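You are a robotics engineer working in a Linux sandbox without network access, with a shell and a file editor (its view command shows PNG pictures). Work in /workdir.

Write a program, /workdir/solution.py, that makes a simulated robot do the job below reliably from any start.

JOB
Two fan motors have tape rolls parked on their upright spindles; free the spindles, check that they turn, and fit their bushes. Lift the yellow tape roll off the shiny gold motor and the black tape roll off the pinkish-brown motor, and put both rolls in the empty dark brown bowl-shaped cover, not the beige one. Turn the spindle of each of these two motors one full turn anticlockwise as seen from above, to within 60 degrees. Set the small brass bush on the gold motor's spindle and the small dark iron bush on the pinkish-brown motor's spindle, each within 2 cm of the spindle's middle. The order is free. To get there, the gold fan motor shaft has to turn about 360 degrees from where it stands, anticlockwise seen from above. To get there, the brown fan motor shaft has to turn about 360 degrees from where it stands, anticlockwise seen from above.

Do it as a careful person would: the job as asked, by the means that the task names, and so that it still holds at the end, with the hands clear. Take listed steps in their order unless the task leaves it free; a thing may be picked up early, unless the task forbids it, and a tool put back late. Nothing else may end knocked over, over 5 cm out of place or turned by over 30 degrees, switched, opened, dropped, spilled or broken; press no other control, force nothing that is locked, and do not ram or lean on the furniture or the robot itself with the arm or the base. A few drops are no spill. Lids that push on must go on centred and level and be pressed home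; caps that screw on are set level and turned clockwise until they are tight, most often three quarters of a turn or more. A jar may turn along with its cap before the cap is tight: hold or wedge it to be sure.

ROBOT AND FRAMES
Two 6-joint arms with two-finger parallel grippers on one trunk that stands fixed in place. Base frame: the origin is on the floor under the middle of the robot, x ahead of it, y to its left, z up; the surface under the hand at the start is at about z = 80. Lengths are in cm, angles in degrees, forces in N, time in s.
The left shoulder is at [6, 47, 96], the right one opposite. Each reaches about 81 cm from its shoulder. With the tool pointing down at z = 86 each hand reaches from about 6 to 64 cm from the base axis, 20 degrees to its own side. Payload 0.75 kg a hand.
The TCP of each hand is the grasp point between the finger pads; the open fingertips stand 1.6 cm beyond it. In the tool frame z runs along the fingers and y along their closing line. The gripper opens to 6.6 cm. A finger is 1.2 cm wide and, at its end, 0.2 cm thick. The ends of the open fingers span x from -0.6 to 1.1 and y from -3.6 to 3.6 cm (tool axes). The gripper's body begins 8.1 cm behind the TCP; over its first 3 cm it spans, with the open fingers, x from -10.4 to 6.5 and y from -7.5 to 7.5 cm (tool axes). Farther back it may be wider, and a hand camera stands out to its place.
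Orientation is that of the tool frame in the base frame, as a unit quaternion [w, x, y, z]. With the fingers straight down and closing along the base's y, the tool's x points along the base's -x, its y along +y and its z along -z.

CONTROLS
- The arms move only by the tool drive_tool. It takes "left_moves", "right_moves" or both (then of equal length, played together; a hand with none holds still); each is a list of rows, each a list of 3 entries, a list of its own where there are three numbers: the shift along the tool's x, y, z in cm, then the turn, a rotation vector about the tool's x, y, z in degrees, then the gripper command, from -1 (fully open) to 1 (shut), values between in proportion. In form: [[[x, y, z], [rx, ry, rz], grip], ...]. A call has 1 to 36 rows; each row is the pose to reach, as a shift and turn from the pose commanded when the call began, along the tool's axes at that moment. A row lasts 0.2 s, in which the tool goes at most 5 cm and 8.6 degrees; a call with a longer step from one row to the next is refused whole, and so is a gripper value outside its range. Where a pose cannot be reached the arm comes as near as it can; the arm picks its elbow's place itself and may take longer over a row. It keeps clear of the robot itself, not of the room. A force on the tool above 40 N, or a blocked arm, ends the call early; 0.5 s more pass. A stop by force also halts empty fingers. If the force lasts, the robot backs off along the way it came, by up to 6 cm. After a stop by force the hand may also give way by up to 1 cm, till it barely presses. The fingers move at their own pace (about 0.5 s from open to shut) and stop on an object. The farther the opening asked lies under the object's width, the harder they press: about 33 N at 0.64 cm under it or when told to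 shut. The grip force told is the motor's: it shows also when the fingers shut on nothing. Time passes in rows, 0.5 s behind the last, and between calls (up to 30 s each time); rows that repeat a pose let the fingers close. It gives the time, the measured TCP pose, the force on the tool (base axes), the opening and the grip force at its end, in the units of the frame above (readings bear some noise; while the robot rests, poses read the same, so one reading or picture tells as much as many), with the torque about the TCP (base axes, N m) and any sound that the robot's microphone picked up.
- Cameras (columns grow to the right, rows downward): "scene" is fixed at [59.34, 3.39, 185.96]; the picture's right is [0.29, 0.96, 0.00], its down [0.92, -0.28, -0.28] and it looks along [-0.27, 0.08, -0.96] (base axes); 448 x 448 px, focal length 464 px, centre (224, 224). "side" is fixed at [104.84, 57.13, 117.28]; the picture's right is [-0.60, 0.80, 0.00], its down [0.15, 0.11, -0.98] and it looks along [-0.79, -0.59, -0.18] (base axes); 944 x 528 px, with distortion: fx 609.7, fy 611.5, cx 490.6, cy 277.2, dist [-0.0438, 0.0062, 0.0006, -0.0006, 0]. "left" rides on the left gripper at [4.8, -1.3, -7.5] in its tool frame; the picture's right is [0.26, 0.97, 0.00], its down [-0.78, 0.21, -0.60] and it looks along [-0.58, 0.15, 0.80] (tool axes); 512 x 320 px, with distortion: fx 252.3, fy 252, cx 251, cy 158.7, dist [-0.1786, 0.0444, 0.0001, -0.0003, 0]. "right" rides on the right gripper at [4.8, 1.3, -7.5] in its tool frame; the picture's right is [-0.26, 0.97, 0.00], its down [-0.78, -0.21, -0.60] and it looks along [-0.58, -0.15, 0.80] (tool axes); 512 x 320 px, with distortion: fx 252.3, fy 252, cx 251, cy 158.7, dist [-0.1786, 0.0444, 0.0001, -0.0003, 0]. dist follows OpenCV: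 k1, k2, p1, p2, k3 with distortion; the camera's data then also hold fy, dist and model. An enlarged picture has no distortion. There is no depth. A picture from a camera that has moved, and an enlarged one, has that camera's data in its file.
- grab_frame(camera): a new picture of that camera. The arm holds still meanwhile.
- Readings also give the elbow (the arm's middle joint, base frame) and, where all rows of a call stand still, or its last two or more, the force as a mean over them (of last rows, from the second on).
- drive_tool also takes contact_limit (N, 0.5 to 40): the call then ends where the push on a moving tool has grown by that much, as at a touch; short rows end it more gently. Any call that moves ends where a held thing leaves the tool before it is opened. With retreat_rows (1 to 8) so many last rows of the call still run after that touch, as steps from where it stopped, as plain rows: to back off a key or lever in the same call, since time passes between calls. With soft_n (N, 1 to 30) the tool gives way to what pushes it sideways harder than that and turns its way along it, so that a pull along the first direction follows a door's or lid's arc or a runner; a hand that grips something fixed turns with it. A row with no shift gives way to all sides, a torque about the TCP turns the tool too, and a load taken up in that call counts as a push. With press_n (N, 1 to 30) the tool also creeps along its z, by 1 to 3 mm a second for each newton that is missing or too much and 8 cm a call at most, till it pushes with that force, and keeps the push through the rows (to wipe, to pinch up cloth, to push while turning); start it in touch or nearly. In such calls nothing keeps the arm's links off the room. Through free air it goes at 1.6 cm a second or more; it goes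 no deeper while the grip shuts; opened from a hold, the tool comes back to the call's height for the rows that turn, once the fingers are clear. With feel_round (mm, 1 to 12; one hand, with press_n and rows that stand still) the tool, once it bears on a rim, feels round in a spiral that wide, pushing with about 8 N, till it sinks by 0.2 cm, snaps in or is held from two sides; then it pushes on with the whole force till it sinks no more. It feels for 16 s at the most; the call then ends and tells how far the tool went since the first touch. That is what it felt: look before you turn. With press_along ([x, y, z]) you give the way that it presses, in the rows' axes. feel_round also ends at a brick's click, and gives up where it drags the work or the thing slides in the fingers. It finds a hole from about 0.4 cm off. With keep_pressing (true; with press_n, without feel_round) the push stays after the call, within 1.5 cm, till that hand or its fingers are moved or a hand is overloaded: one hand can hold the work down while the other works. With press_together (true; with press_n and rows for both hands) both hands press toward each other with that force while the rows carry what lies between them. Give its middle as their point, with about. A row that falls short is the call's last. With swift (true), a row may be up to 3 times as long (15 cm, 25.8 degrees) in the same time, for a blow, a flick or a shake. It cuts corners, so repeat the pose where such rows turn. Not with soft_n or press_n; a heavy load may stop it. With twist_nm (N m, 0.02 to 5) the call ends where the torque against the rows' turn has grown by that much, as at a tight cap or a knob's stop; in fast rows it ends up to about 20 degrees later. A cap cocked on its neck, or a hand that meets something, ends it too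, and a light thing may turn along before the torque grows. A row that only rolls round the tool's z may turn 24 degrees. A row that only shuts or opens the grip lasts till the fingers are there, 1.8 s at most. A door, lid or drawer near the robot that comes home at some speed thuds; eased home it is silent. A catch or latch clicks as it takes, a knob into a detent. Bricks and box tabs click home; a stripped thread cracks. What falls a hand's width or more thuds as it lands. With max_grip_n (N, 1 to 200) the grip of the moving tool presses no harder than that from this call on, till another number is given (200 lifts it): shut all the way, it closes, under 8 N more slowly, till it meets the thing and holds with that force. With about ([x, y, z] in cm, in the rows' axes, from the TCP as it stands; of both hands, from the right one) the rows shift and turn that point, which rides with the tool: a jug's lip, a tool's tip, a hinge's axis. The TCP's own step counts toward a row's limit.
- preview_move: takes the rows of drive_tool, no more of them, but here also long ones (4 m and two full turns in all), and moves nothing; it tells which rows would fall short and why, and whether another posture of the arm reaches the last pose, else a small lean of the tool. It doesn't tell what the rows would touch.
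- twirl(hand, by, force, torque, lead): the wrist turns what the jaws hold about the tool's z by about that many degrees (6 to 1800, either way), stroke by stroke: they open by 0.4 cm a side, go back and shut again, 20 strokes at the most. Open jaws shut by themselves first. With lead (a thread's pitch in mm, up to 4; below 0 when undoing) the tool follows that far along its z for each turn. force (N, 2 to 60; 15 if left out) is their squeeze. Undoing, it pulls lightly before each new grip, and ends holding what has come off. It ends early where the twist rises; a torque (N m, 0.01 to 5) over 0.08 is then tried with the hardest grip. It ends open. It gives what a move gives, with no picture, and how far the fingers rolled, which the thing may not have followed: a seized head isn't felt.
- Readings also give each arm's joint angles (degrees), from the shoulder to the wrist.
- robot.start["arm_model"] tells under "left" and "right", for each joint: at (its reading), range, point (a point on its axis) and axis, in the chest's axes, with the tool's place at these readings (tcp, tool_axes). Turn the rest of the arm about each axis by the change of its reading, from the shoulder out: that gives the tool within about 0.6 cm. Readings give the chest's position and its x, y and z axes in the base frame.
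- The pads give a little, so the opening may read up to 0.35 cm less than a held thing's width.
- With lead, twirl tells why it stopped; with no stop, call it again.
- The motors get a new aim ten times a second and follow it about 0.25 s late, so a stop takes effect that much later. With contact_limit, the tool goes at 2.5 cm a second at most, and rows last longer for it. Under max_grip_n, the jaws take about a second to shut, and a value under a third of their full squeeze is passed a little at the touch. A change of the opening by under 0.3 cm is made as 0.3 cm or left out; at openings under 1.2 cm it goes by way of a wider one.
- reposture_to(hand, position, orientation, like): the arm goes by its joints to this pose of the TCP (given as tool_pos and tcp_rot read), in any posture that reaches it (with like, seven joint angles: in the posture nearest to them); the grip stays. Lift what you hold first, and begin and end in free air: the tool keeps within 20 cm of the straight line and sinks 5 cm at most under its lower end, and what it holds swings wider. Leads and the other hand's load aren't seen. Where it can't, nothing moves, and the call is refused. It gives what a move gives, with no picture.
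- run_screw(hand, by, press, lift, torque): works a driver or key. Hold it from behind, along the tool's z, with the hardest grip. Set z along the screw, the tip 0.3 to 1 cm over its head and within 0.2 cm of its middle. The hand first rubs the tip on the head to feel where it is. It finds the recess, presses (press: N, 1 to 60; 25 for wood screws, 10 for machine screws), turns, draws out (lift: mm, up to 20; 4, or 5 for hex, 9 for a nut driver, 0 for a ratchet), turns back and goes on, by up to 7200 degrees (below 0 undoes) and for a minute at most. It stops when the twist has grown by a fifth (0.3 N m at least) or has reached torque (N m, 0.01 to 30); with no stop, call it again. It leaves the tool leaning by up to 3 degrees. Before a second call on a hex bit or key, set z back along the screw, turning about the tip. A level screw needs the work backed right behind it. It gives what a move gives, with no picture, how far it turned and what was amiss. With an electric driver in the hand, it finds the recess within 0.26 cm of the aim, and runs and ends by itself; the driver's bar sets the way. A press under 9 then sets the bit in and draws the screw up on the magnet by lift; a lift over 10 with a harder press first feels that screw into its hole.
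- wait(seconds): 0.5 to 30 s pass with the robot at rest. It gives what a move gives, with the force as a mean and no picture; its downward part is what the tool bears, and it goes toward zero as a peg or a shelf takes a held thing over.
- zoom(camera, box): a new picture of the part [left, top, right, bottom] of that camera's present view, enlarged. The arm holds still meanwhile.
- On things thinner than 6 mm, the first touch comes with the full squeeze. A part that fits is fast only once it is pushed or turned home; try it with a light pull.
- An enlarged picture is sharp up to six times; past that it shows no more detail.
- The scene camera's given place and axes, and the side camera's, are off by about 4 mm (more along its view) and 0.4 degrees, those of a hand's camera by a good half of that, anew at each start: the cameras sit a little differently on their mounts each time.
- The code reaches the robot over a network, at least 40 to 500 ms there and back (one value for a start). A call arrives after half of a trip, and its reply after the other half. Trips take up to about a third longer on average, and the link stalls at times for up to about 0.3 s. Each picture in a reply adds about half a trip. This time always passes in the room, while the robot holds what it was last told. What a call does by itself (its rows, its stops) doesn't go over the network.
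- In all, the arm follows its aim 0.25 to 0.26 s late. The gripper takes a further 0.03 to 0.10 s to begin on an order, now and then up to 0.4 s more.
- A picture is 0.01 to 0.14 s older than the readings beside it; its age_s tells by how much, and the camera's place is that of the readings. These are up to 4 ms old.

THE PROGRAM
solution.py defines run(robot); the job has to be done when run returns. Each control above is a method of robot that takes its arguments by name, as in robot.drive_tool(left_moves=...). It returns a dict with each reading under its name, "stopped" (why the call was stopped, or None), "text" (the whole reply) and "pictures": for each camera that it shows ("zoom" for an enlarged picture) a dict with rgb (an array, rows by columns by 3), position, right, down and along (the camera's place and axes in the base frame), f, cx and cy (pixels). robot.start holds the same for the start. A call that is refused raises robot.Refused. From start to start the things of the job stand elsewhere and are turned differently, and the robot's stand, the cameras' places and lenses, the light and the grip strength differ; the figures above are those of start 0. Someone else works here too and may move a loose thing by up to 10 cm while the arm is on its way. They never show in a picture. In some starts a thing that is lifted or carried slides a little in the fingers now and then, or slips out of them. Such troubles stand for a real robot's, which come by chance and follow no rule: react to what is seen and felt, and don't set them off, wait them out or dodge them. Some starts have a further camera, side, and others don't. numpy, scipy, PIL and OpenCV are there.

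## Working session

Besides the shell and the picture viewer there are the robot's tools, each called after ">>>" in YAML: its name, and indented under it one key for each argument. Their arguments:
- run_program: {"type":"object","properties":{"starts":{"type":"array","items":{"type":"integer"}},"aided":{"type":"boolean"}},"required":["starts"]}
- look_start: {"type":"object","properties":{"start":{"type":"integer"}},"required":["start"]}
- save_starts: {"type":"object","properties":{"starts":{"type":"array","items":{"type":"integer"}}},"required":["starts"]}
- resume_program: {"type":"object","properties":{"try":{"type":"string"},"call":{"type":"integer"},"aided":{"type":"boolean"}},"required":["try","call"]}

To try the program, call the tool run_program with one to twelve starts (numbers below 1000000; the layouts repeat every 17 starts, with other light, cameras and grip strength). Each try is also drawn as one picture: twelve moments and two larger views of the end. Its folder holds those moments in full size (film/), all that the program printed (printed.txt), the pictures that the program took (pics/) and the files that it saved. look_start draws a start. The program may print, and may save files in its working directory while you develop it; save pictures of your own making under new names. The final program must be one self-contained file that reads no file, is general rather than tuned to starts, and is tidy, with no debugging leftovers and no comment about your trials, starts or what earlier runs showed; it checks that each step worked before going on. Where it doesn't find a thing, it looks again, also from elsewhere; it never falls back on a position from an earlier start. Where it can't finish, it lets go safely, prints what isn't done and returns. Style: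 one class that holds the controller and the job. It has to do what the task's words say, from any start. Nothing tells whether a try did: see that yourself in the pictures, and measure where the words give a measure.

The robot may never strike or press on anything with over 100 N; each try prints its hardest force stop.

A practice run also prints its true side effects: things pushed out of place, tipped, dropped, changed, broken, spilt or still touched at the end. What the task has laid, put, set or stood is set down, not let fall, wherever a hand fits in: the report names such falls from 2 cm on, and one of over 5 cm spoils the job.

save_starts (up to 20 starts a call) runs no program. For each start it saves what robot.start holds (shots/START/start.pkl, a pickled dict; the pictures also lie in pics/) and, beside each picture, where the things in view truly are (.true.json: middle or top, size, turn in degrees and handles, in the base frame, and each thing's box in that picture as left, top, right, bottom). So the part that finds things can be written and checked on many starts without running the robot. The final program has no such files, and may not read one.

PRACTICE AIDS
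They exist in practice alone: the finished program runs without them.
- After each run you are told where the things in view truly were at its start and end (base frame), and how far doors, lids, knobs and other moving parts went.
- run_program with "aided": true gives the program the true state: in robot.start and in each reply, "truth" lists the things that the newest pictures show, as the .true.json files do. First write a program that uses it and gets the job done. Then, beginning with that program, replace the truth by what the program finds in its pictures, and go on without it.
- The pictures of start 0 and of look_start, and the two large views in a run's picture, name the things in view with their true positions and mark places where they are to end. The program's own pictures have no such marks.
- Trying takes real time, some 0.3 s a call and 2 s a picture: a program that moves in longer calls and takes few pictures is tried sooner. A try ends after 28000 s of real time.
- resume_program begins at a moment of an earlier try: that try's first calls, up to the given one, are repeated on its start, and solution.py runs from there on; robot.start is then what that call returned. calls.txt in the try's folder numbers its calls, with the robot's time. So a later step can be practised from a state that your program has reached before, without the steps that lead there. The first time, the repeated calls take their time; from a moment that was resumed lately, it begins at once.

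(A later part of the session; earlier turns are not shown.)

View /tmp/moved_a.png

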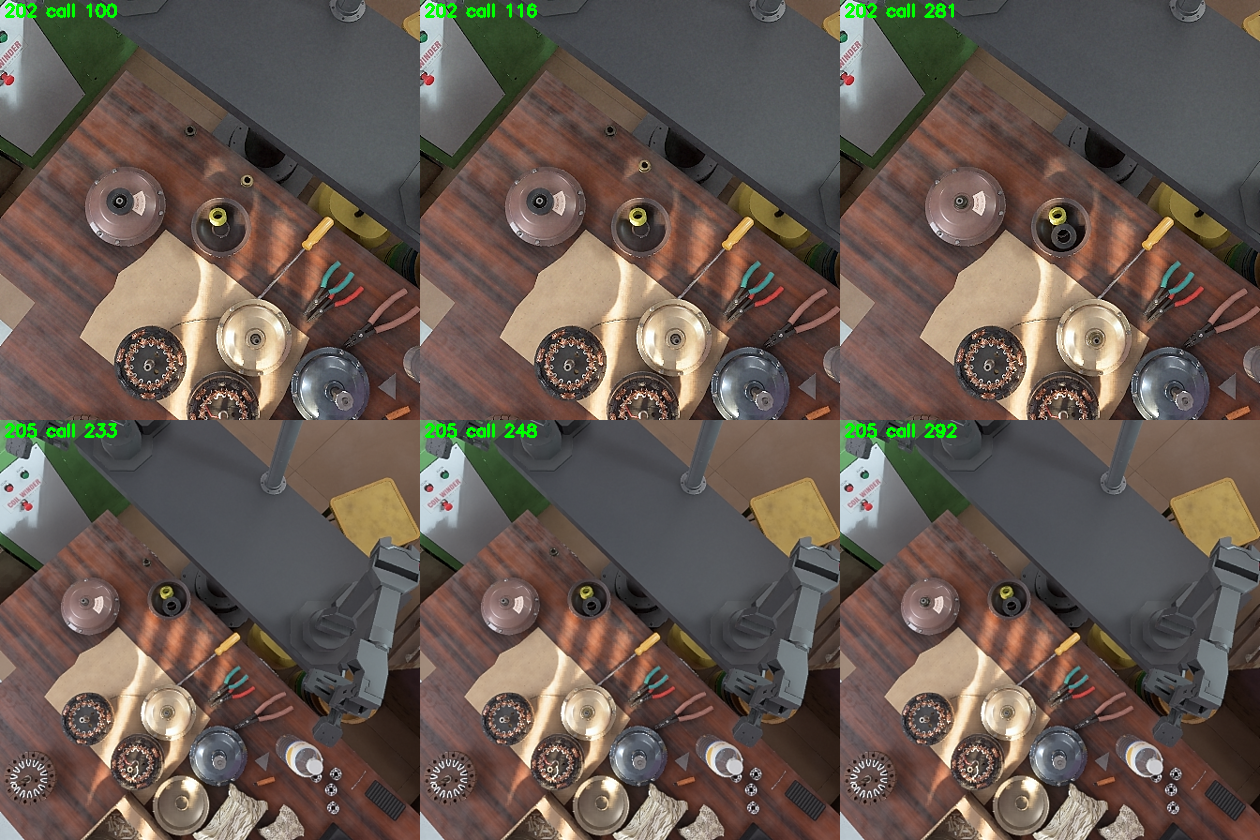

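View /tmp/moved_b.png

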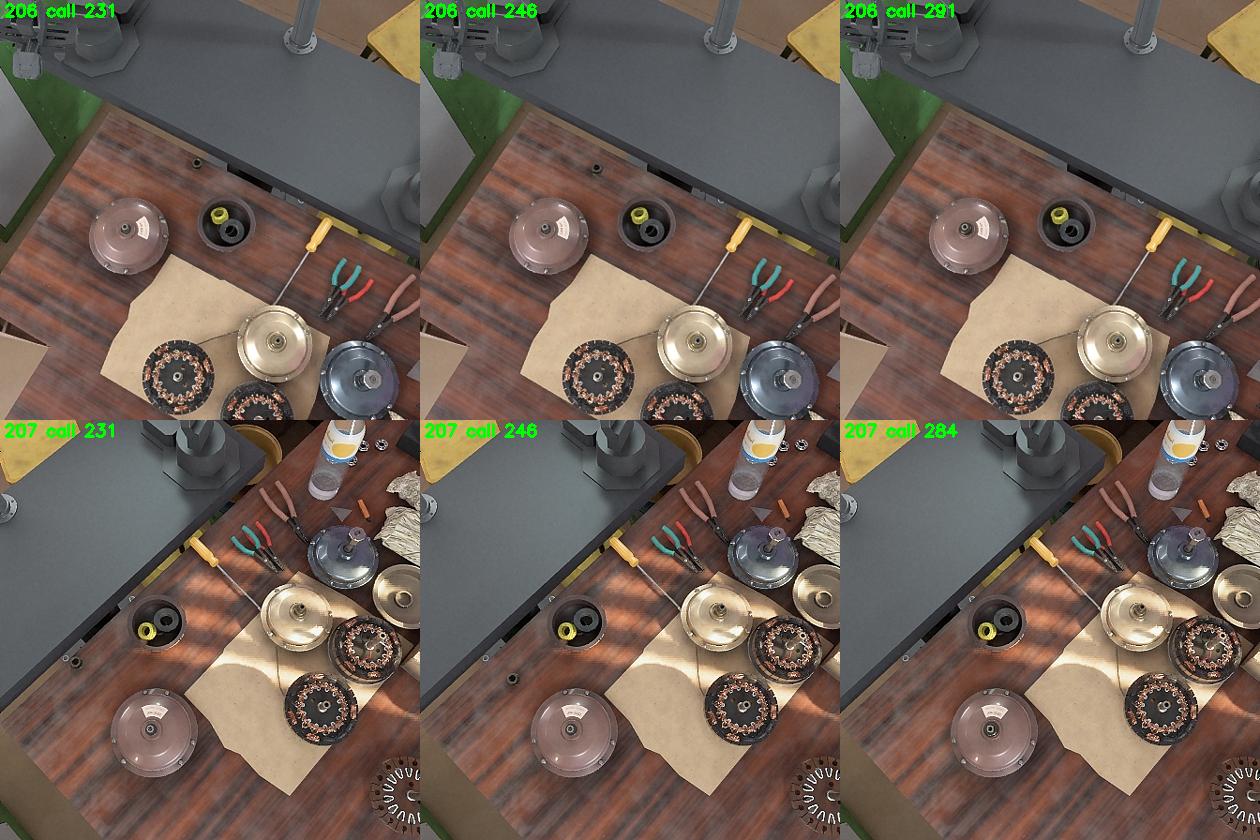

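>>> run_program:
  starts: [210,211,212,213,214,215,216]

```text
start 210: the program ran to its end; ended at 514 s after 306 calls; force stops 0; side effects: none; picture: runs/031_start210/film.png
truly, at the start (base frame, cm): yellow tape roll middle [53.5, 30.2, 87.3], turned -90.0 degrees; cover top [37.0, 9.0, 80.4], turned -90.0 degrees; insulating tape roll middle [48.0, -12.0, 89.3], turned -90.0 degrees; gold fan motor shaft middle [53.5, 30.2, 87.9], turned to 0.0 degrees (shut 0.0, open 360.0); brown fan motor shaft middle [48.0, -12.0, 89.5], turned to 0.0 degrees (shut 0.0, open 360.0); brass shaft bush middle [22.8, 14.1, 80.7], turned -48.0 degrees; gold fan motor middle [53.5, 30.2, 83.3], turned -70.0 degrees; iron shaft bush middle [30.6, -2.2, 80.7], turned 176.0 degrees; brown fan motor middle [48.0, -12.0, 84.2], turned -90.0 degrees; bottle cap middle [34.7, 64.7, 109.3], turned -30.0 degrees; water bottle middle [34.7, 64.7, 94.9], turned -30.0 degrees; worn ball bearing middle [31.0, 73.5, 80.5], turned 0.0 degrees; worn ball bearing middle [30.0, 80.5, 80.5], turned 30.0 degrees; scorched motor cover middle [37.0, 9.0, 82.2], turned -90.0 degrees; worn ball bearing middle [35.0, 76.5, 80.5], turned -60.0 degrees; pink combination pliers handle middle [31.7, 53.9, 80.7], turned to 5.0 degrees (shut 0.0, open 34.0)
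truly, at the end (base frame, cm): yellow tape roll middle [35.5, 6.4, 82.0], turned 178.0 degrees; cover top [37.0, 9.0, 80.4], turned -90.0 degrees; insulating tape roll middle [38.3, 10.8, 82.3], turned -80.0 degrees; gold fan motor shaft middle [53.5, 30.3, 87.9], turned to 374.0 degrees (shut 0.0, open 360.0); brown fan motor shaft middle [48.0, -12.0, 89.5], turned to 385.9 degrees (shut 0.0, open 360.0); brass shaft bush middle [53.5, 30.3, 87.1], turned -40.0 degrees; gold fan motor middle [53.5, 30.3, 83.3], turned -69.0 degrees; iron shaft bush middle [48.0, -12.0, 89.1], turned 150.0 degrees; brown fan motor middle [48.0, -12.0, 84.2], turned -90.0 degrees; bottle cap middle [34.7, 64.7, 109.3], turned -30.0 degrees; water bottle middle [34.7, 64.7, 94.9], turned -30.0 degrees; pink combination pliers middle [32.8, 50.6, 80.7], turned -19.0 degrees; pink combination pliers handle middle [31.7, 53.9, 80.7], turned to 5.0 degrees (shut 0.0, open 34.0); slate fan motor shaft middle [51.8, 50.5, 92.0], turned to 0.0 degrees (shut 0.0, open 360.0); teal nose pliers handle middle [33.3, 38.8, 81.6], turned to 1.0 degrees (shut 0.0, open 34.0); red nose pliers handle middle [34.6, 41.9, 80.5], turned to 2.0 degrees (shut 0.0, open 34.0)
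truly, parts that move: gold fan motor shaft turns from 0 (shut) to 360 (open) degrees: 0 at the start, 0 to 374 on the way, 374 at the end; brown fan motor shaft turns from 0 (shut) to 360 (open) degrees: 0 at the start, 0 to 385.9 on the way, 385.9 at the end; pink combination pliers handle turns from 0 (shut) to 34 (open) degrees: 5 at the start, 5 to 5 on the way, 5 at the end; slate fan motor shaft turns from 0 (shut) to 360 (open) degrees: 0 at the start, 0 to 0 on the way, 0 at the end; teal nose pliers handle turns from 0 (shut) to 34 (open) degrees: 1 at the start, 1 to 1 on the way, 1 at the end; red nose pliers handle turns from 0 (shut) to 34 (open) degrees: 2 at the start, 2 to 2 on the way, 2 at the end; capacitor drawer slides from 0 (shut) to 300 (open) mm: 0 at the start, 0 to 0 on the way, 0 at the end; tool drawer slides from 0 (shut) to 300 (open) mm: 0 at the start, 0 to 0 on the way, 0 at the end
Trouble: the brass bush slipped out of the fingers.
Trouble: the cover is not where it was looked for.
Trouble: the iron bush slipped out of the fingers.

start 211: the program ran to its end; ended at 354 s after 227 calls; force stops 0; side effects: none; picture: runs/031_start211/film.png
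truly, at the start (base frame, cm): yellow tape roll middle [53.5, 30.2, 87.3], turned -90.0 degrees; cover top [34.9, 6.1, 80.4], turned 88.0 degrees; insulating tape roll middle [48.0, -12.0, 89.3], turned -90.0 degrees; gold fan motor shaft middle [53.5, 30.2, 87.9], turned to 0.0 degrees (shut 0.0, open 360.0); brown fan motor shaft middle [48.0, -12.0, 89.5], turned to 0.0 degrees (shut 0.0, open 360.0); brass shaft bush middle [23.5, 19.2, 80.7], turned 110.0 degrees; gold fan motor middle [53.5, 30.2, 83.3], turned -70.0 degrees; iron shaft bush middle [28.3, -9.6, 80.7], turned -117.0 degrees; brown fan motor middle [48.0, -12.0, 84.2], turned -90.0 degrees; yellow screwdriver middle [33.5, 27.3, 81.2], turned 85.0 degrees; scorched motor cover middle [34.9, 6.1, 82.2], turned 88.0 degrees; teal nose pliers middle [35.0, 36.5, 80.8], turned -5.0 degrees; teal nose pliers handle middle [33.3, 38.8, 81.6], turned to 1.0 degrees (shut 0.0, open 34.0); red nose pliers middle [35.5, 39.5, 80.5], turned -15.0 degrees; red nose pliers handle middle [34.6, 41.9, 80.5], turned to 2.0 degrees (shut 0.0, open 34.0); slate fan motor shaft middle [51.8, 50.5, 92.0], turned to 0.0 degrees (shut 0.0, open 360.0)
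truly, at the end (base frame, cm): yellow tape roll middle [33.5, 3.5, 82.0], turned 175.0 degrees; cover top [34.9, 6.1, 80.4], turned 88.0 degrees; insulating tape roll middle [35.6, 8.1, 82.3], turned -67.0 degrees; gold fan motor shaft middle [53.7, 30.2, 87.9], turned to 367.6 degrees (shut 0.0, open 360.0); brown fan motor shaft middle [48.0, -12.0, 89.5], turned to 369.7 degrees (shut 0.0, open 360.0); brass shaft bush middle [53.6, 30.2, 87.1], turned 119.0 degrees; gold fan motor middle [53.7, 30.2, 83.3], turned -70.0 degrees; iron shaft bush middle [48.0, -12.0, 89.1], turned -139.0 degrees; brown fan motor middle [48.0, -12.0, 84.2], turned -90.0 degrees; bottle cap middle [34.7, 64.7, 109.3], turned -30.0 degrees; water bottle middle [34.7, 64.7, 94.9], turned -30.0 degrees; pink combination pliers middle [32.8, 50.6, 80.7], turned -19.0 degrees; pink combination pliers handle middle [31.7, 53.9, 80.7], turned to 5.0 degrees (shut 0.0, open 34.0); slate fan motor shaft middle [51.8, 50.5, 92.0], turned to 0.0 degrees (shut 0.0, open 360.0); teal nose pliers handle middle [33.3, 38.8, 81.6], turned to 1.0 degrees (shut 0.0, open 34.0); red nose pliers handle middle [34.6, 41.9, 80.5], turned to 2.0 degrees (shut 0.0, open 34.0)
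truly, parts that move: gold fan motor shaft turns from 0 (shut) to 360 (open) degrees: 0 at the start, 0 to 368 on the way, 367.6 at the end; brown fan motor shaft turns from 0 (shut) to 360 (open) degrees: 0 at the start, 0 to 369.8 on the way, 369.7 at the end; teal nose pliers handle turns from 0 (shut) to 34 (open) degrees: 1 at the start, 1 to 1 on the way, 1 at the end; red nose pliers handle turns from 0 (shut) to 34 (open) degrees: 2 at the start, 2 to 2 on the way, 2 at the end; slate fan motor shaft turns from 0 (shut) to 360 (open) degrees: 0 at the start, 0 to 0 on the way, 0 at the end; pink combination pliers handle turns from 0 (shut) to 34 (open) degrees: 5 at the start, 5 to 5 on the way, 5 at the end; capacitor drawer slides from 0 (shut) to 300 (open) mm: 0 at the start, 0 to 0 on the way, 0 at the end

start 212: the program ran to its end; ended at 297 s after 230 calls; force stops 0; side effects: none; picture: runs/031_start212/film.png
truly, at the start (base frame, cm): yellow tape roll middle [53.5, 30.2, 87.3], turned -90.0 degrees; cover top [35.4, 7.7, 80.4], turned -21.0 degrees; insulating tape roll middle [48.0, -12.0, 89.3], turned -90.0 degrees; gold fan motor shaft middle [53.5, 30.2, 87.9], turned to 0.0 degrees (shut 0.0, open 360.0); brown fan motor shaft middle [48.0, -12.0, 89.5], turned to 0.0 degrees (shut 0.0, open 360.0); brass shaft bush middle [37.7, 21.3, 80.7], turned 164.0 degrees; gold fan motor middle [53.5, 30.2, 83.3], turned -70.0 degrees; iron shaft bush middle [23.7, -19.1, 80.7], turned 160.0 degrees; brown fan motor middle [48.0, -12.0, 84.2], turned -90.0 degrees; scorched motor cover middle [35.4, 7.7, 82.2], turned -21.0 degrees; yellow screwdriver middle [33.5, 27.3, 81.2], turned 85.0 degrees; teal nose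 pliers middle [35.0, 36.5, 80.8], turned -5.0 degrees; teal nose pliers handle middle [33.3, 38.8, 81.6], turned to 1.0 degrees (shut 0.0, open 34.0); red nose pliers middle [35.5, 39.5, 80.5], turned -15.0 degrees; red nose pliers handle middle [34.6, 41.9, 80.5], turned to 2.0 degrees (shut 0.0, open 34.0); threading wire middle [59.3, 17.9, 80.5], turned -90.0 degrees
truly, at the end (base frame, cm): yellow tape roll middle [33.8, 5.2, 82.0], turned 177.0 degrees; cover top [35.4, 7.7, 80.4], turned -21.0 degrees; insulating tape roll middle [36.3, 9.6, 82.3], turned -72.0 degrees; gold fan motor shaft middle [53.6, 30.2, 87.9], turned to 367.2 degrees (shut 0.0, open 360.0); brown fan motor shaft middle [48.0, -12.0, 89.5], turned to 370.3 degrees (shut 0.0, open 360.0); brass shaft bush middle [53.6, 30.2, 87.1], turned -176.0 degrees; gold fan motor middle [53.6, 30.2, 83.3], turned -70.0 degrees; iron shaft bush middle [48.0, -12.0, 89.1], turned 154.0 degrees; brown fan motor middle [48.0, -12.0, 84.2], turned -90.0 degrees; bottle cap middle [34.7, 64.7, 109.3], turned -30.0 degrees; water bottle middle [34.7, 64.7, 94.9], turned -30.0 degrees; pink combination pliers middle [32.8, 50.6, 80.7], turned -19.0 degrees; pink combination pliers handle middle [31.7, 53.9, 80.7], turned to 5.0 degrees (shut 0.0, open 34.0); slate fan motor shaft middle [51.8, 50.5, 92.0], turned to 0.0 degrees (shut 0.0, open 360.0); teal nose pliers handle middle [33.3, 38.8, 81.6], turned to 1.0 degrees (shut 0.0, open 34.0); red nose pliers handle middle [34.6, 41.9, 80.5], turned to 2.0 degrees (shut 0.0, open 34.0)
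truly, parts that move: gold fan motor shaft turns from 0 (shut) to 360 (open) degrees: 0 at the start, 0 to 367.8 on the way, 367.2 at the end; brown fan motor shaft turns from 0 (shut) to 360 (open) degrees: 0 at the start, 0 to 370.8 on the way, 370.3 at the end; teal nose pliers handle turns from 0 (shut) to 34 (open) degrees: 1 at the start, 1 to 1 on the way, 1 at the end; red nose pliers handle turns from 0 (shut) to 34 (open) degrees: 2 at the start, 2 to 2 on the way, 2 at the end; pink combination pliers handle turns from 0 (shut) to 34 (open) degrees: 5 at the start, 5 to 5 on the way, 5 at the end; slate fan motor shaft turns from 0 (shut) to 360 (open) degrees: 0 at the start, 0 to 0 on the way, 0 at the end; tool drawer slides from 0 (shut) to 300 (open) mm: 0 at the start, 0 to 0 on the way, 0 at the end

start 213: the program ran to its end; ended at 291 s after 234 calls; force stops 0; side effects: none; picture: runs/031_start213/film.png
truly, at the start (base frame, cm): yellow tape roll middle [58.5, 30.2, 87.3], turned -90.0 degrees; cover top [41.4, 7.7, 80.4], turned -164.0 degrees; insulating tape roll middle [53.0, -12.0, 89.3], turned -90.0 degrees; gold fan motor shaft middle [58.5, 30.2, 87.9], turned to 0.0 degrees (shut 0.0, open 360.0); brown fan motor shaft middle [53.0, -12.0, 89.5], turned to 0.0 degrees (shut 0.0, open 360.0); brass shaft bush middle [37.5, 20.2, 80.7], turned 82.0 degrees; gold fan motor middle [58.5, 30.2, 83.3], turned -70.0 degrees; iron shaft bush middle [30.9, -8.5, 80.7], turned 123.0 degrees; brown fan motor middle [53.0, -12.0, 84.2], turned -90.0 degrees; bottle cap middle [39.7, 64.7, 109.3], turned -30.0 degrees; water bottle middle [39.7, 64.7, 94.9], turned -30.0 degrees; worn ball bearing middle [36.0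, 73.5, 80.5], turned 0.0 degrees; worn ball bearing middle [35.0, 80.5, 80.5], turned 30.0 degrees; scorched motor cover middle [41.4, 7.7, 82.2], turned -164.0 degrees; worn ball bearing middle [40.0, 76.5, 80.5], turned -60.0 degrees; pink combination pliers handle middle [36.7, 53.9, 80.7], turned to 5.0 degrees (shut 0.0, open 34.0)
truly, at the end (base frame, cm): yellow tape roll middle [40.0, 5.2, 82.0], turned 177.0 degrees; cover top [41.4, 7.7, 80.4], turned -164.0 degrees; insulating tape roll middle [42.9, 9.4, 82.4], turned -69.0 degrees; gold fan motor shaft middle [58.6, 30.2, 87.9], turned to 359.8 degrees (shut 0.0, open 360.0); brown fan motor shaft middle [52.9, -12.2, 89.5], turned to 347.2 degrees (shut 0.0, open 360.0); brass shaft bush middle [58.6, 30.2, 87.1], turned 99.0 degrees; gold fan motor middle [58.6, 30.2, 83.3], turned -70.0 degrees; iron shaft bush middle [52.9, -12.2, 89.1], turned 103.0 degrees; brown fan motor middle [52.9, -12.2, 84.2], turned -91.0 degrees; bottle cap middle [39.7, 64.7, 109.3], turned -30.0 degrees; water bottle middle [39.7, 64.7, 94.9], turned -30.0 degrees; pink combination pliers middle [37.8, 50.6, 80.7], turned -19.0 degrees; pink combination pliers handle middle [36.7, 53.9, 80.7], turned to 5.0 degrees (shut 0.0, open 34.0); teal nose pliers handle middle [38.3, 38.8, 81.6], turned to 1.0 degrees (shut 0.0, open 34.0); red nose pliers handle middle [39.6, 41.9, 80.5], turned to 2.0 degrees (shut 0.0, open 34.0); red nose pliers middle [40.5, 39.5, 80.5], turned -15.0 degrees
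truly, parts that move: gold fan motor shaft turns from 0 (shut) to 360 (open) degrees: 0 at the start, 0 to 372.3 on the way, 359.8 at the end; brown fan motor shaft turns from 0 (shut) to 360 (open) degrees: 0 at the start, 0 to 364.4 on the way, 347.2 at the end; pink combination pliers handle turns from 0 (shut) to 34 (open) degrees: 5 at the start, 5 to 5 on the way, 5 at the end; teal nose pliers handle turns from 0 (shut) to 34 (open) degrees: 1 at the start, 1 to 1 on the way, 1 at the end; red nose pliers handle turns from 0 (shut) to 34 (open) degrees: 2 at the start, 2 to 2 on the way, 2 at the end; slate fan motor shaft turns from 0 (shut) to 360 (open) degrees: 0 at the start, 0 to 0 on the way, 0 at the end; capacitor drawer slides from 0 (shut) to 300 (open) mm: 0 at the start, 0 to 0 on the way, 0 at the end; tool drawer slides from 0 (shut) to 300 (open) mm: 0 at the start, 0 to 0 on the way, 0 at the end

start 214: the program ran to its end; ended at 324 s after 236 calls; force stops 0; side effects: none; picture: runs/031_start214/film.png
truly, at the start (base frame, cm): yellow tape roll middle [58.5, 30.2, 87.3], turned -90.0 degrees; cover top [42.0, 9.0, 80.4], turned -90.0 degrees; insulating tape roll middle [53.0, -12.0, 89.3], turned -90.0 degrees; gold fan motor shaft middle [58.5, 30.2, 87.9], turned to 0.0 degrees (shut 0.0, open 360.0); brown fan motor shaft middle [53.0, -12.0, 89.5], turned to 0.0 degrees (shut 0.0, open 360.0); brass shaft bush middle [38.6, 21.0, 80.7], turned -104.0 degrees; gold fan motor middle [58.5, 30.2, 83.3], turned -70.0 degrees; iron shaft bush middle [29.2, 1.9, 80.7], turned -61.0 degrees; brown fan motor middle [53.0, -12.0, 84.2], turned -90.0 degrees; yellow screwdriver middle [38.5, 27.3, 81.2],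 turned 85.0 degrees; scorched motor cover middle [42.0, 9.0, 82.2], turned -90.0 degrees; teal nose pliers middle [40.0, 36.5, 80.8], turned -5.0 degrees; teal nose pliers handle middle [38.3, 38.8, 81.6], turned to 1.0 degrees (shut 0.0, open 34.0); red nose pliers middle [40.5, 39.5, 80.5], turned -15.0 degrees; red nose pliers handle middle [39.6, 41.9, 80.5], turned to 2.0 degrees (shut 0.0, open 34.0)
truly, at the end (base frame, cm): yellow tape roll middle [40.5, 6.6, 82.0], turned 171.0 degrees; cover top [42.0, 9.0, 80.4], turned -90.0 degrees; insulating tape roll middle [43.0, 10.9, 82.3], turned -68.0 degrees; gold fan motor shaft middle [58.5, 30.2, 87.9], turned to 371.3 degrees (shut 0.0, open 360.0); brown fan motor shaft middle [52.9, -12.1, 89.5], turned to 367.7 degrees (shut 0.0, open 360.0); brass shaft bush middle [58.5, 30.2, 87.1], turned -84.0 degrees; gold fan motor middle [58.5, 30.2, 83.3], turned -70.0 degrees; iron shaft bush middle [52.9, -12.1, 89.1], turned -90.0 degrees; brown fan motor middle [52.9, -12.1, 84.2], turned -90.0 degrees; bottle cap middle [39.7, 64.7, 109.3], turned -30.0 degrees; water bottle middle [39.7, 64.7, 94.9], turned -30.0 degrees; pink combination pliers middle [37.8, 50.6, 80.7], turned -19.0 degrees; pink combination pliers handle middle [36.7, 53.9, 80.7], turned to 5.0 degrees (shut 0.0, open 34.0); teal nose pliers handle middle [38.3, 38.8, 81.6], turned to 1.0 degrees (shut 0.0, open 34.0); red nose pliers handle middle [39.6, 41.9, 80.5], turned to 2.0 degrees (shut 0.0, open 34.0); red nose pliers middle [40.5, 39.5, 80.5], turned -15.0 degrees
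truly, parts that move: gold fan motor shaft turns from 0 (shut) to 360 (open) degrees: 0 at the start, 0 to 371.4 on the way, 371.3 at the end; brown fan motor shaft turns from 0 (shut) to 360 (open) degrees: 0 at the start, 0 to 367.7 on the way, 367.7 at the end; teal nose pliers handle turns from 0 (shut) to 34 (open) degrees: 1 at the start, 1 to 1 on the way, 1 at the end; red nose pliers handle turns from 0 (shut) to 34 (open) degrees: 2 at the start, 2 to 2 on the way, 2 at the end; pink combination pliers handle turns from 0 (shut) to 34 (open) degrees: 5 at the start, 5 to 5 on the way, 5 at the end; slate fan motor shaft turns from 0 (shut) to 360 (open) degrees: 0 at the start, 0 to 0 on the way, 0 at the end; capacitor drawer slides from 0 (shut) to 300 (open) mm: 0 at the start, 0 to 0 on the way, 0 at the end; tool drawer slides from 0 (shut) to 300 (open) mm: 0 at the start, 0 to 0 on the way, 0 at the end

start 215: the program ran to its end; ended at 358 s after 248 calls; force stops 0; side effects: none; picture: runs/031_start215/film.png
truly, at the start (base frame, cm): yellow tape roll middle [53.5, 30.2, 87.3], turned -90.0 degrees; cover top [37.0, 9.0, 80.4], turned -90.0 degrees; insulating tape roll middle [48.0, -12.0, 89.3], turned -90.0 degrees; gold fan motor shaft middle [53.5, 30.2, 87.9], turned to 0.0 degrees (shut 0.0, open 360.0); brown fan motor shaft middle [48.0, -12.0, 89.5], turned to 0.0 degrees (shut 0.0, open 360.0); brass shaft bush middle [26.3, 12.3, 80.7], turned 15.0 degrees; gold fan motor middle [53.5, 30.2, 83.3], turned -70.0 degrees; iron shaft bush middle [23.8, -15.6, 80.7], turned -87.0 degrees; brown fan motor middle [48.0, -12.0, 84.2], turned -90.0 degrees; scorched motor cover middle [37.0, 9.0, 82.2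], turned -90.0 degrees; yellow screwdriver middle [33.5, 27.3, 81.2], turned 85.0 degrees; teal nose pliers middle [35.0, 36.5, 80.8], turned -5.0 degrees; teal nose pliers handle middle [33.3, 38.8, 81.6], turned to 1.0 degrees (shut 0.0, open 34.0); red nose pliers middle [35.5, 39.5, 80.5], turned -15.0 degrees; red nose pliers handle middle [34.6, 41.9, 80.5], turned to 2.0 degrees (shut 0.0, open 34.0); threading wire middle [59.3, 17.9, 80.5], turned -90.0 degrees
truly, at the end (base frame, cm): yellow tape roll middle [35.5, 6.5, 82.0], turned 170.0 degrees; cover top [37.0, 9.0, 80.4], turned -90.0 degrees; insulating tape roll middle [38.0, 10.8, 82.3], turned -67.0 degrees; gold fan motor shaft middle [53.4, 30.3, 87.9], turned to 375.6 degrees (shut 0.0, open 360.0); brown fan motor shaft middle [48.0, -12.0, 89.5], turned to 367.0 degrees (shut 0.0, open 360.0); brass shaft bush middle [53.4, 30.3, 87.1], turned 26.0 degrees; gold fan motor middle [53.4, 30.3, 83.3], turned -70.0 degrees; iron shaft bush middle [48.0, -12.0, 89.1], turned -90.0 degrees; brown fan motor middle [48.0, -12.0, 84.2], turned -90.0 degrees; bottle cap middle [34.7, 64.7, 109.3], turned -30.0 degrees; water bottle middle [34.7, 64.7, 94.9], turned -30.0 degrees; pink combination pliers middle [32.8, 50.6, 80.7], turned -19.0 degrees; pink combination pliers handle middle [31.7, 53.9, 80.7], turned to 5.0 degrees (shut 0.0, open 34.0); slate fan motor shaft middle [51.8, 50.5, 92.0], turned to 0.0 degrees (shut 0.0, open 360.0); teal nose pliers handle middle [33.3, 38.8, 81.6], turned to 1.0 degrees (shut 0.0, open 34.0); red nose pliers handle middle [34.6, 41.9, 80.5], turned to 2.0 degrees (shut 0.0, open 34.0)
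truly, parts that move: gold fan motor shaft turns from 0 (shut) to 360 (open) degrees: 0 at the start, 0 to 375.6 on the way, 375.6 at the end; brown fan motor shaft turns from 0 (shut) to 360 (open) degrees: 0 at the start, 0 to 367 on the way, 367 at the end; teal nose pliers handle turns from 0 (shut) to 34 (open) degrees: 1 at the start, 1 to 1 on the way, 1 at the end; red nose pliers handle turns from 0 (shut) to 34 (open) degrees: 2 at the start, 2 to 2 on the way, 2 at the end; pink combination pliers handle turns from 0 (shut) to 34 (open) degrees: 5 at the start, 5 to 5 on the way, 5 at the end; slate fan motor shaft turns from 0 (shut) to 360 (open) degrees: 0 at the start, 0 to 0 on the way, 0 at the end; tool drawer slides from 0 (shut) to 300 (open) mm: 0 at the start, 0 to 0 on the way, 0 at the end; capacitor drawer slides from 0 (shut) to 300 (open) mm: 0 at the start, 0 to 0 on the way, 0 at the end

start 216: the program ran to its end; ended at 326 s after 221 calls; force stops 0; side effects: none; picture: runs/031_start216/film.png
truly, at the start (base frame, cm): yellow tape roll middle [53.5, 35.2, 87.3], turned -90.0 degrees; cover top [37.6, 14.8, 80.4], turned -94.0 degrees; insulating tape roll middle [48.0, -7.0, 89.3], turned -90.0 degrees; gold fan motor shaft middle [53.5, 35.2, 87.9], turned to 0.0 degrees (shut 0.0, open 360.0); brown fan motor shaft middle [48.0, -7.0, 89.5], turned to 0.0 degrees (shut 0.0, open 360.0); brass shaft bush middle [27.2, 20.3, 80.7], turned -15.0 degrees; gold fan motor middle [53.5, 35.2, 83.3], turned -70.0 degrees; iron shaft bush middle [22.1, 9.9, 80.7], turned -1.0 degrees; brown fan motor middle [48.0, -7.0, 84.2], turned -90.0 degrees; scorched motor cover middle [37.6, 14.8, 82.2], turned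 -94.0 degrees; yellow screwdriver middle [33.5, 32.3, 81.2], turned 85.0 degrees; teal nose pliers middle [35.0, 41.5, 80.8], turned -5.0 degrees; mains switch middle [41.2, -86.8, 113.5], turned to 90.0 degrees (shut 0.0, open 90.0); teal nose pliers handle middle [33.3, 43.8, 81.6], turned to 1.0 degrees (shut 0.0, open 34.0); red nose pliers middle [35.5, 44.5, 80.5], turned -15.0 degrees; red nose pliers handle middle [34.6, 46.9, 80.5], turned to 2.0 degrees (shut 0.0, open 34.0)
truly, at the end (base frame, cm): yellow tape roll middle [35.6, 12.2, 82.0], turned 170.0 degrees; cover top [37.3, 14.6, 80.4], turned -95.0 degrees; insulating tape roll middle [38.3, 16.4, 82.3], turned -72.0 degrees; gold fan motor shaft middle [53.5, 35.2, 87.9], turned to 371.9 degrees (shut 0.0, open 360.0); brown fan motor shaft middle [48.0, -7.0, 89.5], turned to 363.0 degrees (shut 0.0, open 360.0); brass shaft bush middle [53.5, 35.2, 87.1], turned 24.0 degrees; gold fan motor middle [53.5, 35.2, 83.3], turned -70.0 degrees; iron shaft bush middle [48.0, -7.0, 89.1], turned -116.0 degrees; brown fan motor middle [48.0, -7.0, 84.2], turned -90.0 degrees; bottle cap middle [34.7, 69.7, 109.3], turned -30.0 degrees; water bottle middle [34.7, 69.7, 94.9], turned -30.0 degrees; pink combination pliers middle [32.8, 55.6, 80.7], turned -19.0 degrees; pink combination pliers handle middle [31.7, 58.9, 80.7], turned to 5.0 degrees (shut 0.0, open 34.0); teal nose pliers handle middle [33.3, 43.8, 81.6], turned to 1.0 degrees (shut 0.0, open 34.0); slate fan motor shaft middle [51.8, 55.5, 92.0], turned to 0.0 degrees (shut 0.0, open 360.0); red nose pliers handle middle [34.6, 46.9, 80.5], turned to 2.0 degrees (shut 0.0, open 34.0)
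truly, parts that move: gold fan motor shaft turns from 0 (shut) to 360 (open) degrees: 0 at the start, 0 to 371.9 on the way, 371.9 at the end; brown fan motor shaft turns from 0 (shut) to 360 (open) degrees: 0 at the start, -0.1 to 369.5 on the way, 363 at the end; mains switch turns from 0 (shut) to 90 (open) degrees: 90 at the start, 90 to 90 on the way, 90 at the end; teal nose pliers handle turns from 0 (shut) to 34 (open) degrees: 1 at the start, 1 to 1 on the way, 1 at the end; red nose pliers handle turns from 0 (shut) to 34 (open) degrees: 2 at the start, 2 to 2 on the way, 2 at the end; pink combination pliers handle turns from 0 (shut) to 34 (open) degrees: 5 at the start, 5 to 5 on the way, 5 at the end; slate fan motor shaft turns from 0 (shut) to 360 (open) degrees: 0 at the start, 0 to 0 on the way, 0 at the end; capacitor drawer slides from 0 (shut) to 300 (open) mm: 0 at the start, 0 to 0 on the way, 0 at the end
```

```bash
cd /workdir; cmp solution.py dev/final_v9.py && echo same; ls runs/031_start210/pics | grep png | grep -v "zoom\|^000" | tr '\n' ' '; echo; python3 - <<'E'
import cv2,glob,os,numpy as np
fs=[f for f in sorted(glob.glob('/workdir/runs/031_start210/pics/*_right.png')) if not os.path.basename(f).startswith('000')][:9]
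ims=[]
for f in fs:
    im=cv2.resize(cv2.imread(f),(400,250)); cv2.putText(im,os.path.basename(f),(4,16),0,.5,(0,255,0),2); ims.append(im)
while len(ims)%3: ims.append(np.zeros_like(ims[0]))
cv2.imwrite('/tmp/s210.png',np.vstack([np.hstack(ims[i:i+3]) for i in range(0,len(ims),3)]))
E
```

```text
same
006_scene.png 007_scene.png 009_scene.png 011_scene.png 013_scene.png 017_scene.png 021_scene.png 023_left.png 024_left.png 025_left.png 044_left.png 046_left.png 055_left.png 062_scene.png 064_left.png 065_left.png 110_scene.png 141_scene.png 182_scene.png 185_right.png 186_right.png 187_right.png 205_right.png 210_scene.png 214_right.png 216_right.png 228_right.png 234_scene.png 236_right.png 237_right.png 279_scene.png 309_scene.png 347_scene.png 
```

View /tmp/s210.png

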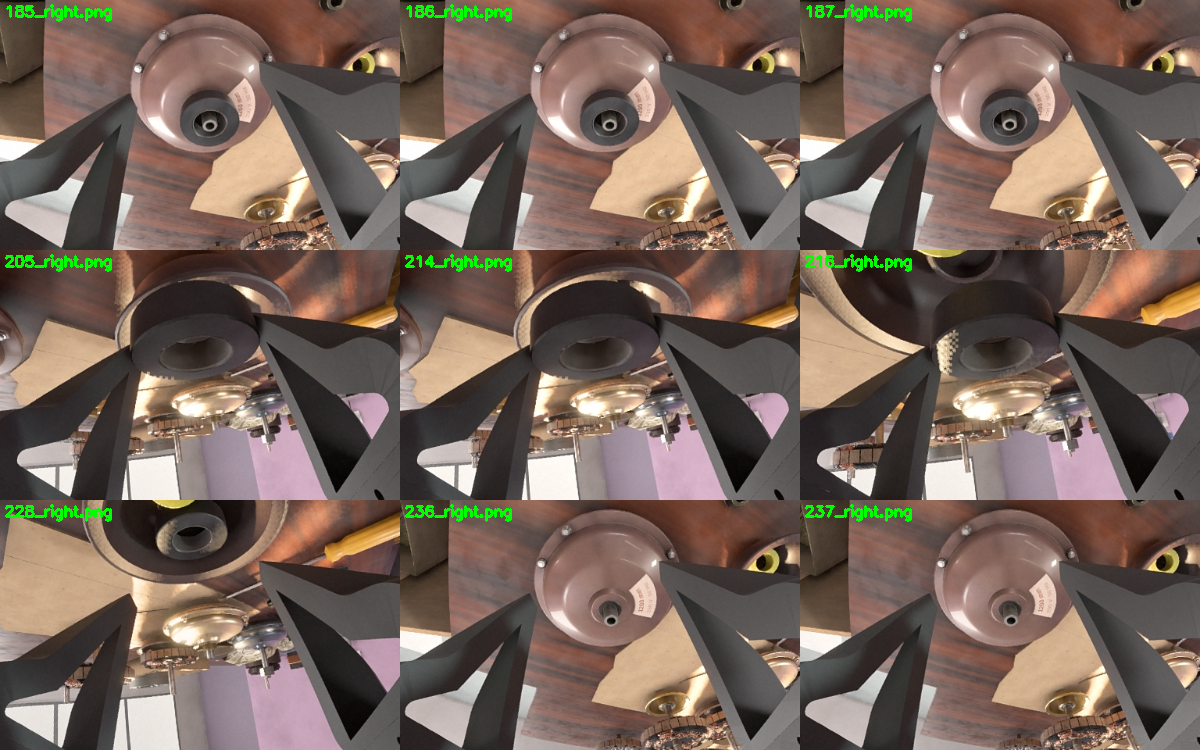

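```bash
cd /workdir && cmp solution.py dev/final_v9.py && echo identical && python3 -c "import ast;t=ast.parse(open('solution.py').read());print([ (type(n).__name__, getattr(n,'name',None)) for n in t.body if isinstance(n,(ast.ClassDef,ast.FunctionDef))])" && wc -l solution.py && grep -nE "truth|open\(|pickle|imwrite|\.save\(|np\.load" solution.py; grep -n "print(" solution.py
```

```text
identical
[('FunctionDef', 'unit'), ('FunctionDef', 'across'), ('FunctionDef', 'project'), ('FunctionDef', 'sample'), ('FunctionDef', 'prepare'), ('FunctionDef', 'outline'), ('FunctionDef', 'nearby_edges'), ('FunctionDef', 'best_motion'), ('FunctionDef', 'fit'), ('FunctionDef', 'candidates'), ('FunctionDef', 'any_pose'), ('FunctionDef', 'circle'), ('FunctionDef', 'body'), ('FunctionDef', 'middle_of'), ('FunctionDef', 'merit'), ('FunctionDef', 'support'), ('FunctionDef', 'colour_of'), ('FunctionDef', 'looks_like'), ('FunctionDef', 'hide'), ('FunctionDef', 'finger'), ('FunctionDef', 'turn_between'), ('FunctionDef', 'attitude'), ('FunctionDef', 'lean_of'), ('FunctionDef', 'level'), ('FunctionDef', 'apart'), ('FunctionDef', 'angle_between'), ('FunctionDef', 'jacobian'), ('FunctionDef', 'difference'), ('FunctionDef', 'advanced'), ('ClassDef', 'SpindleJob'), ('FunctionDef', 'run')]
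1308 solution.py
1289:                print(f"Trouble: {trouble}.")
1301:                    print(f"Not done: {goal}.")
1304:            print("Not done: clearing the hands.")
```

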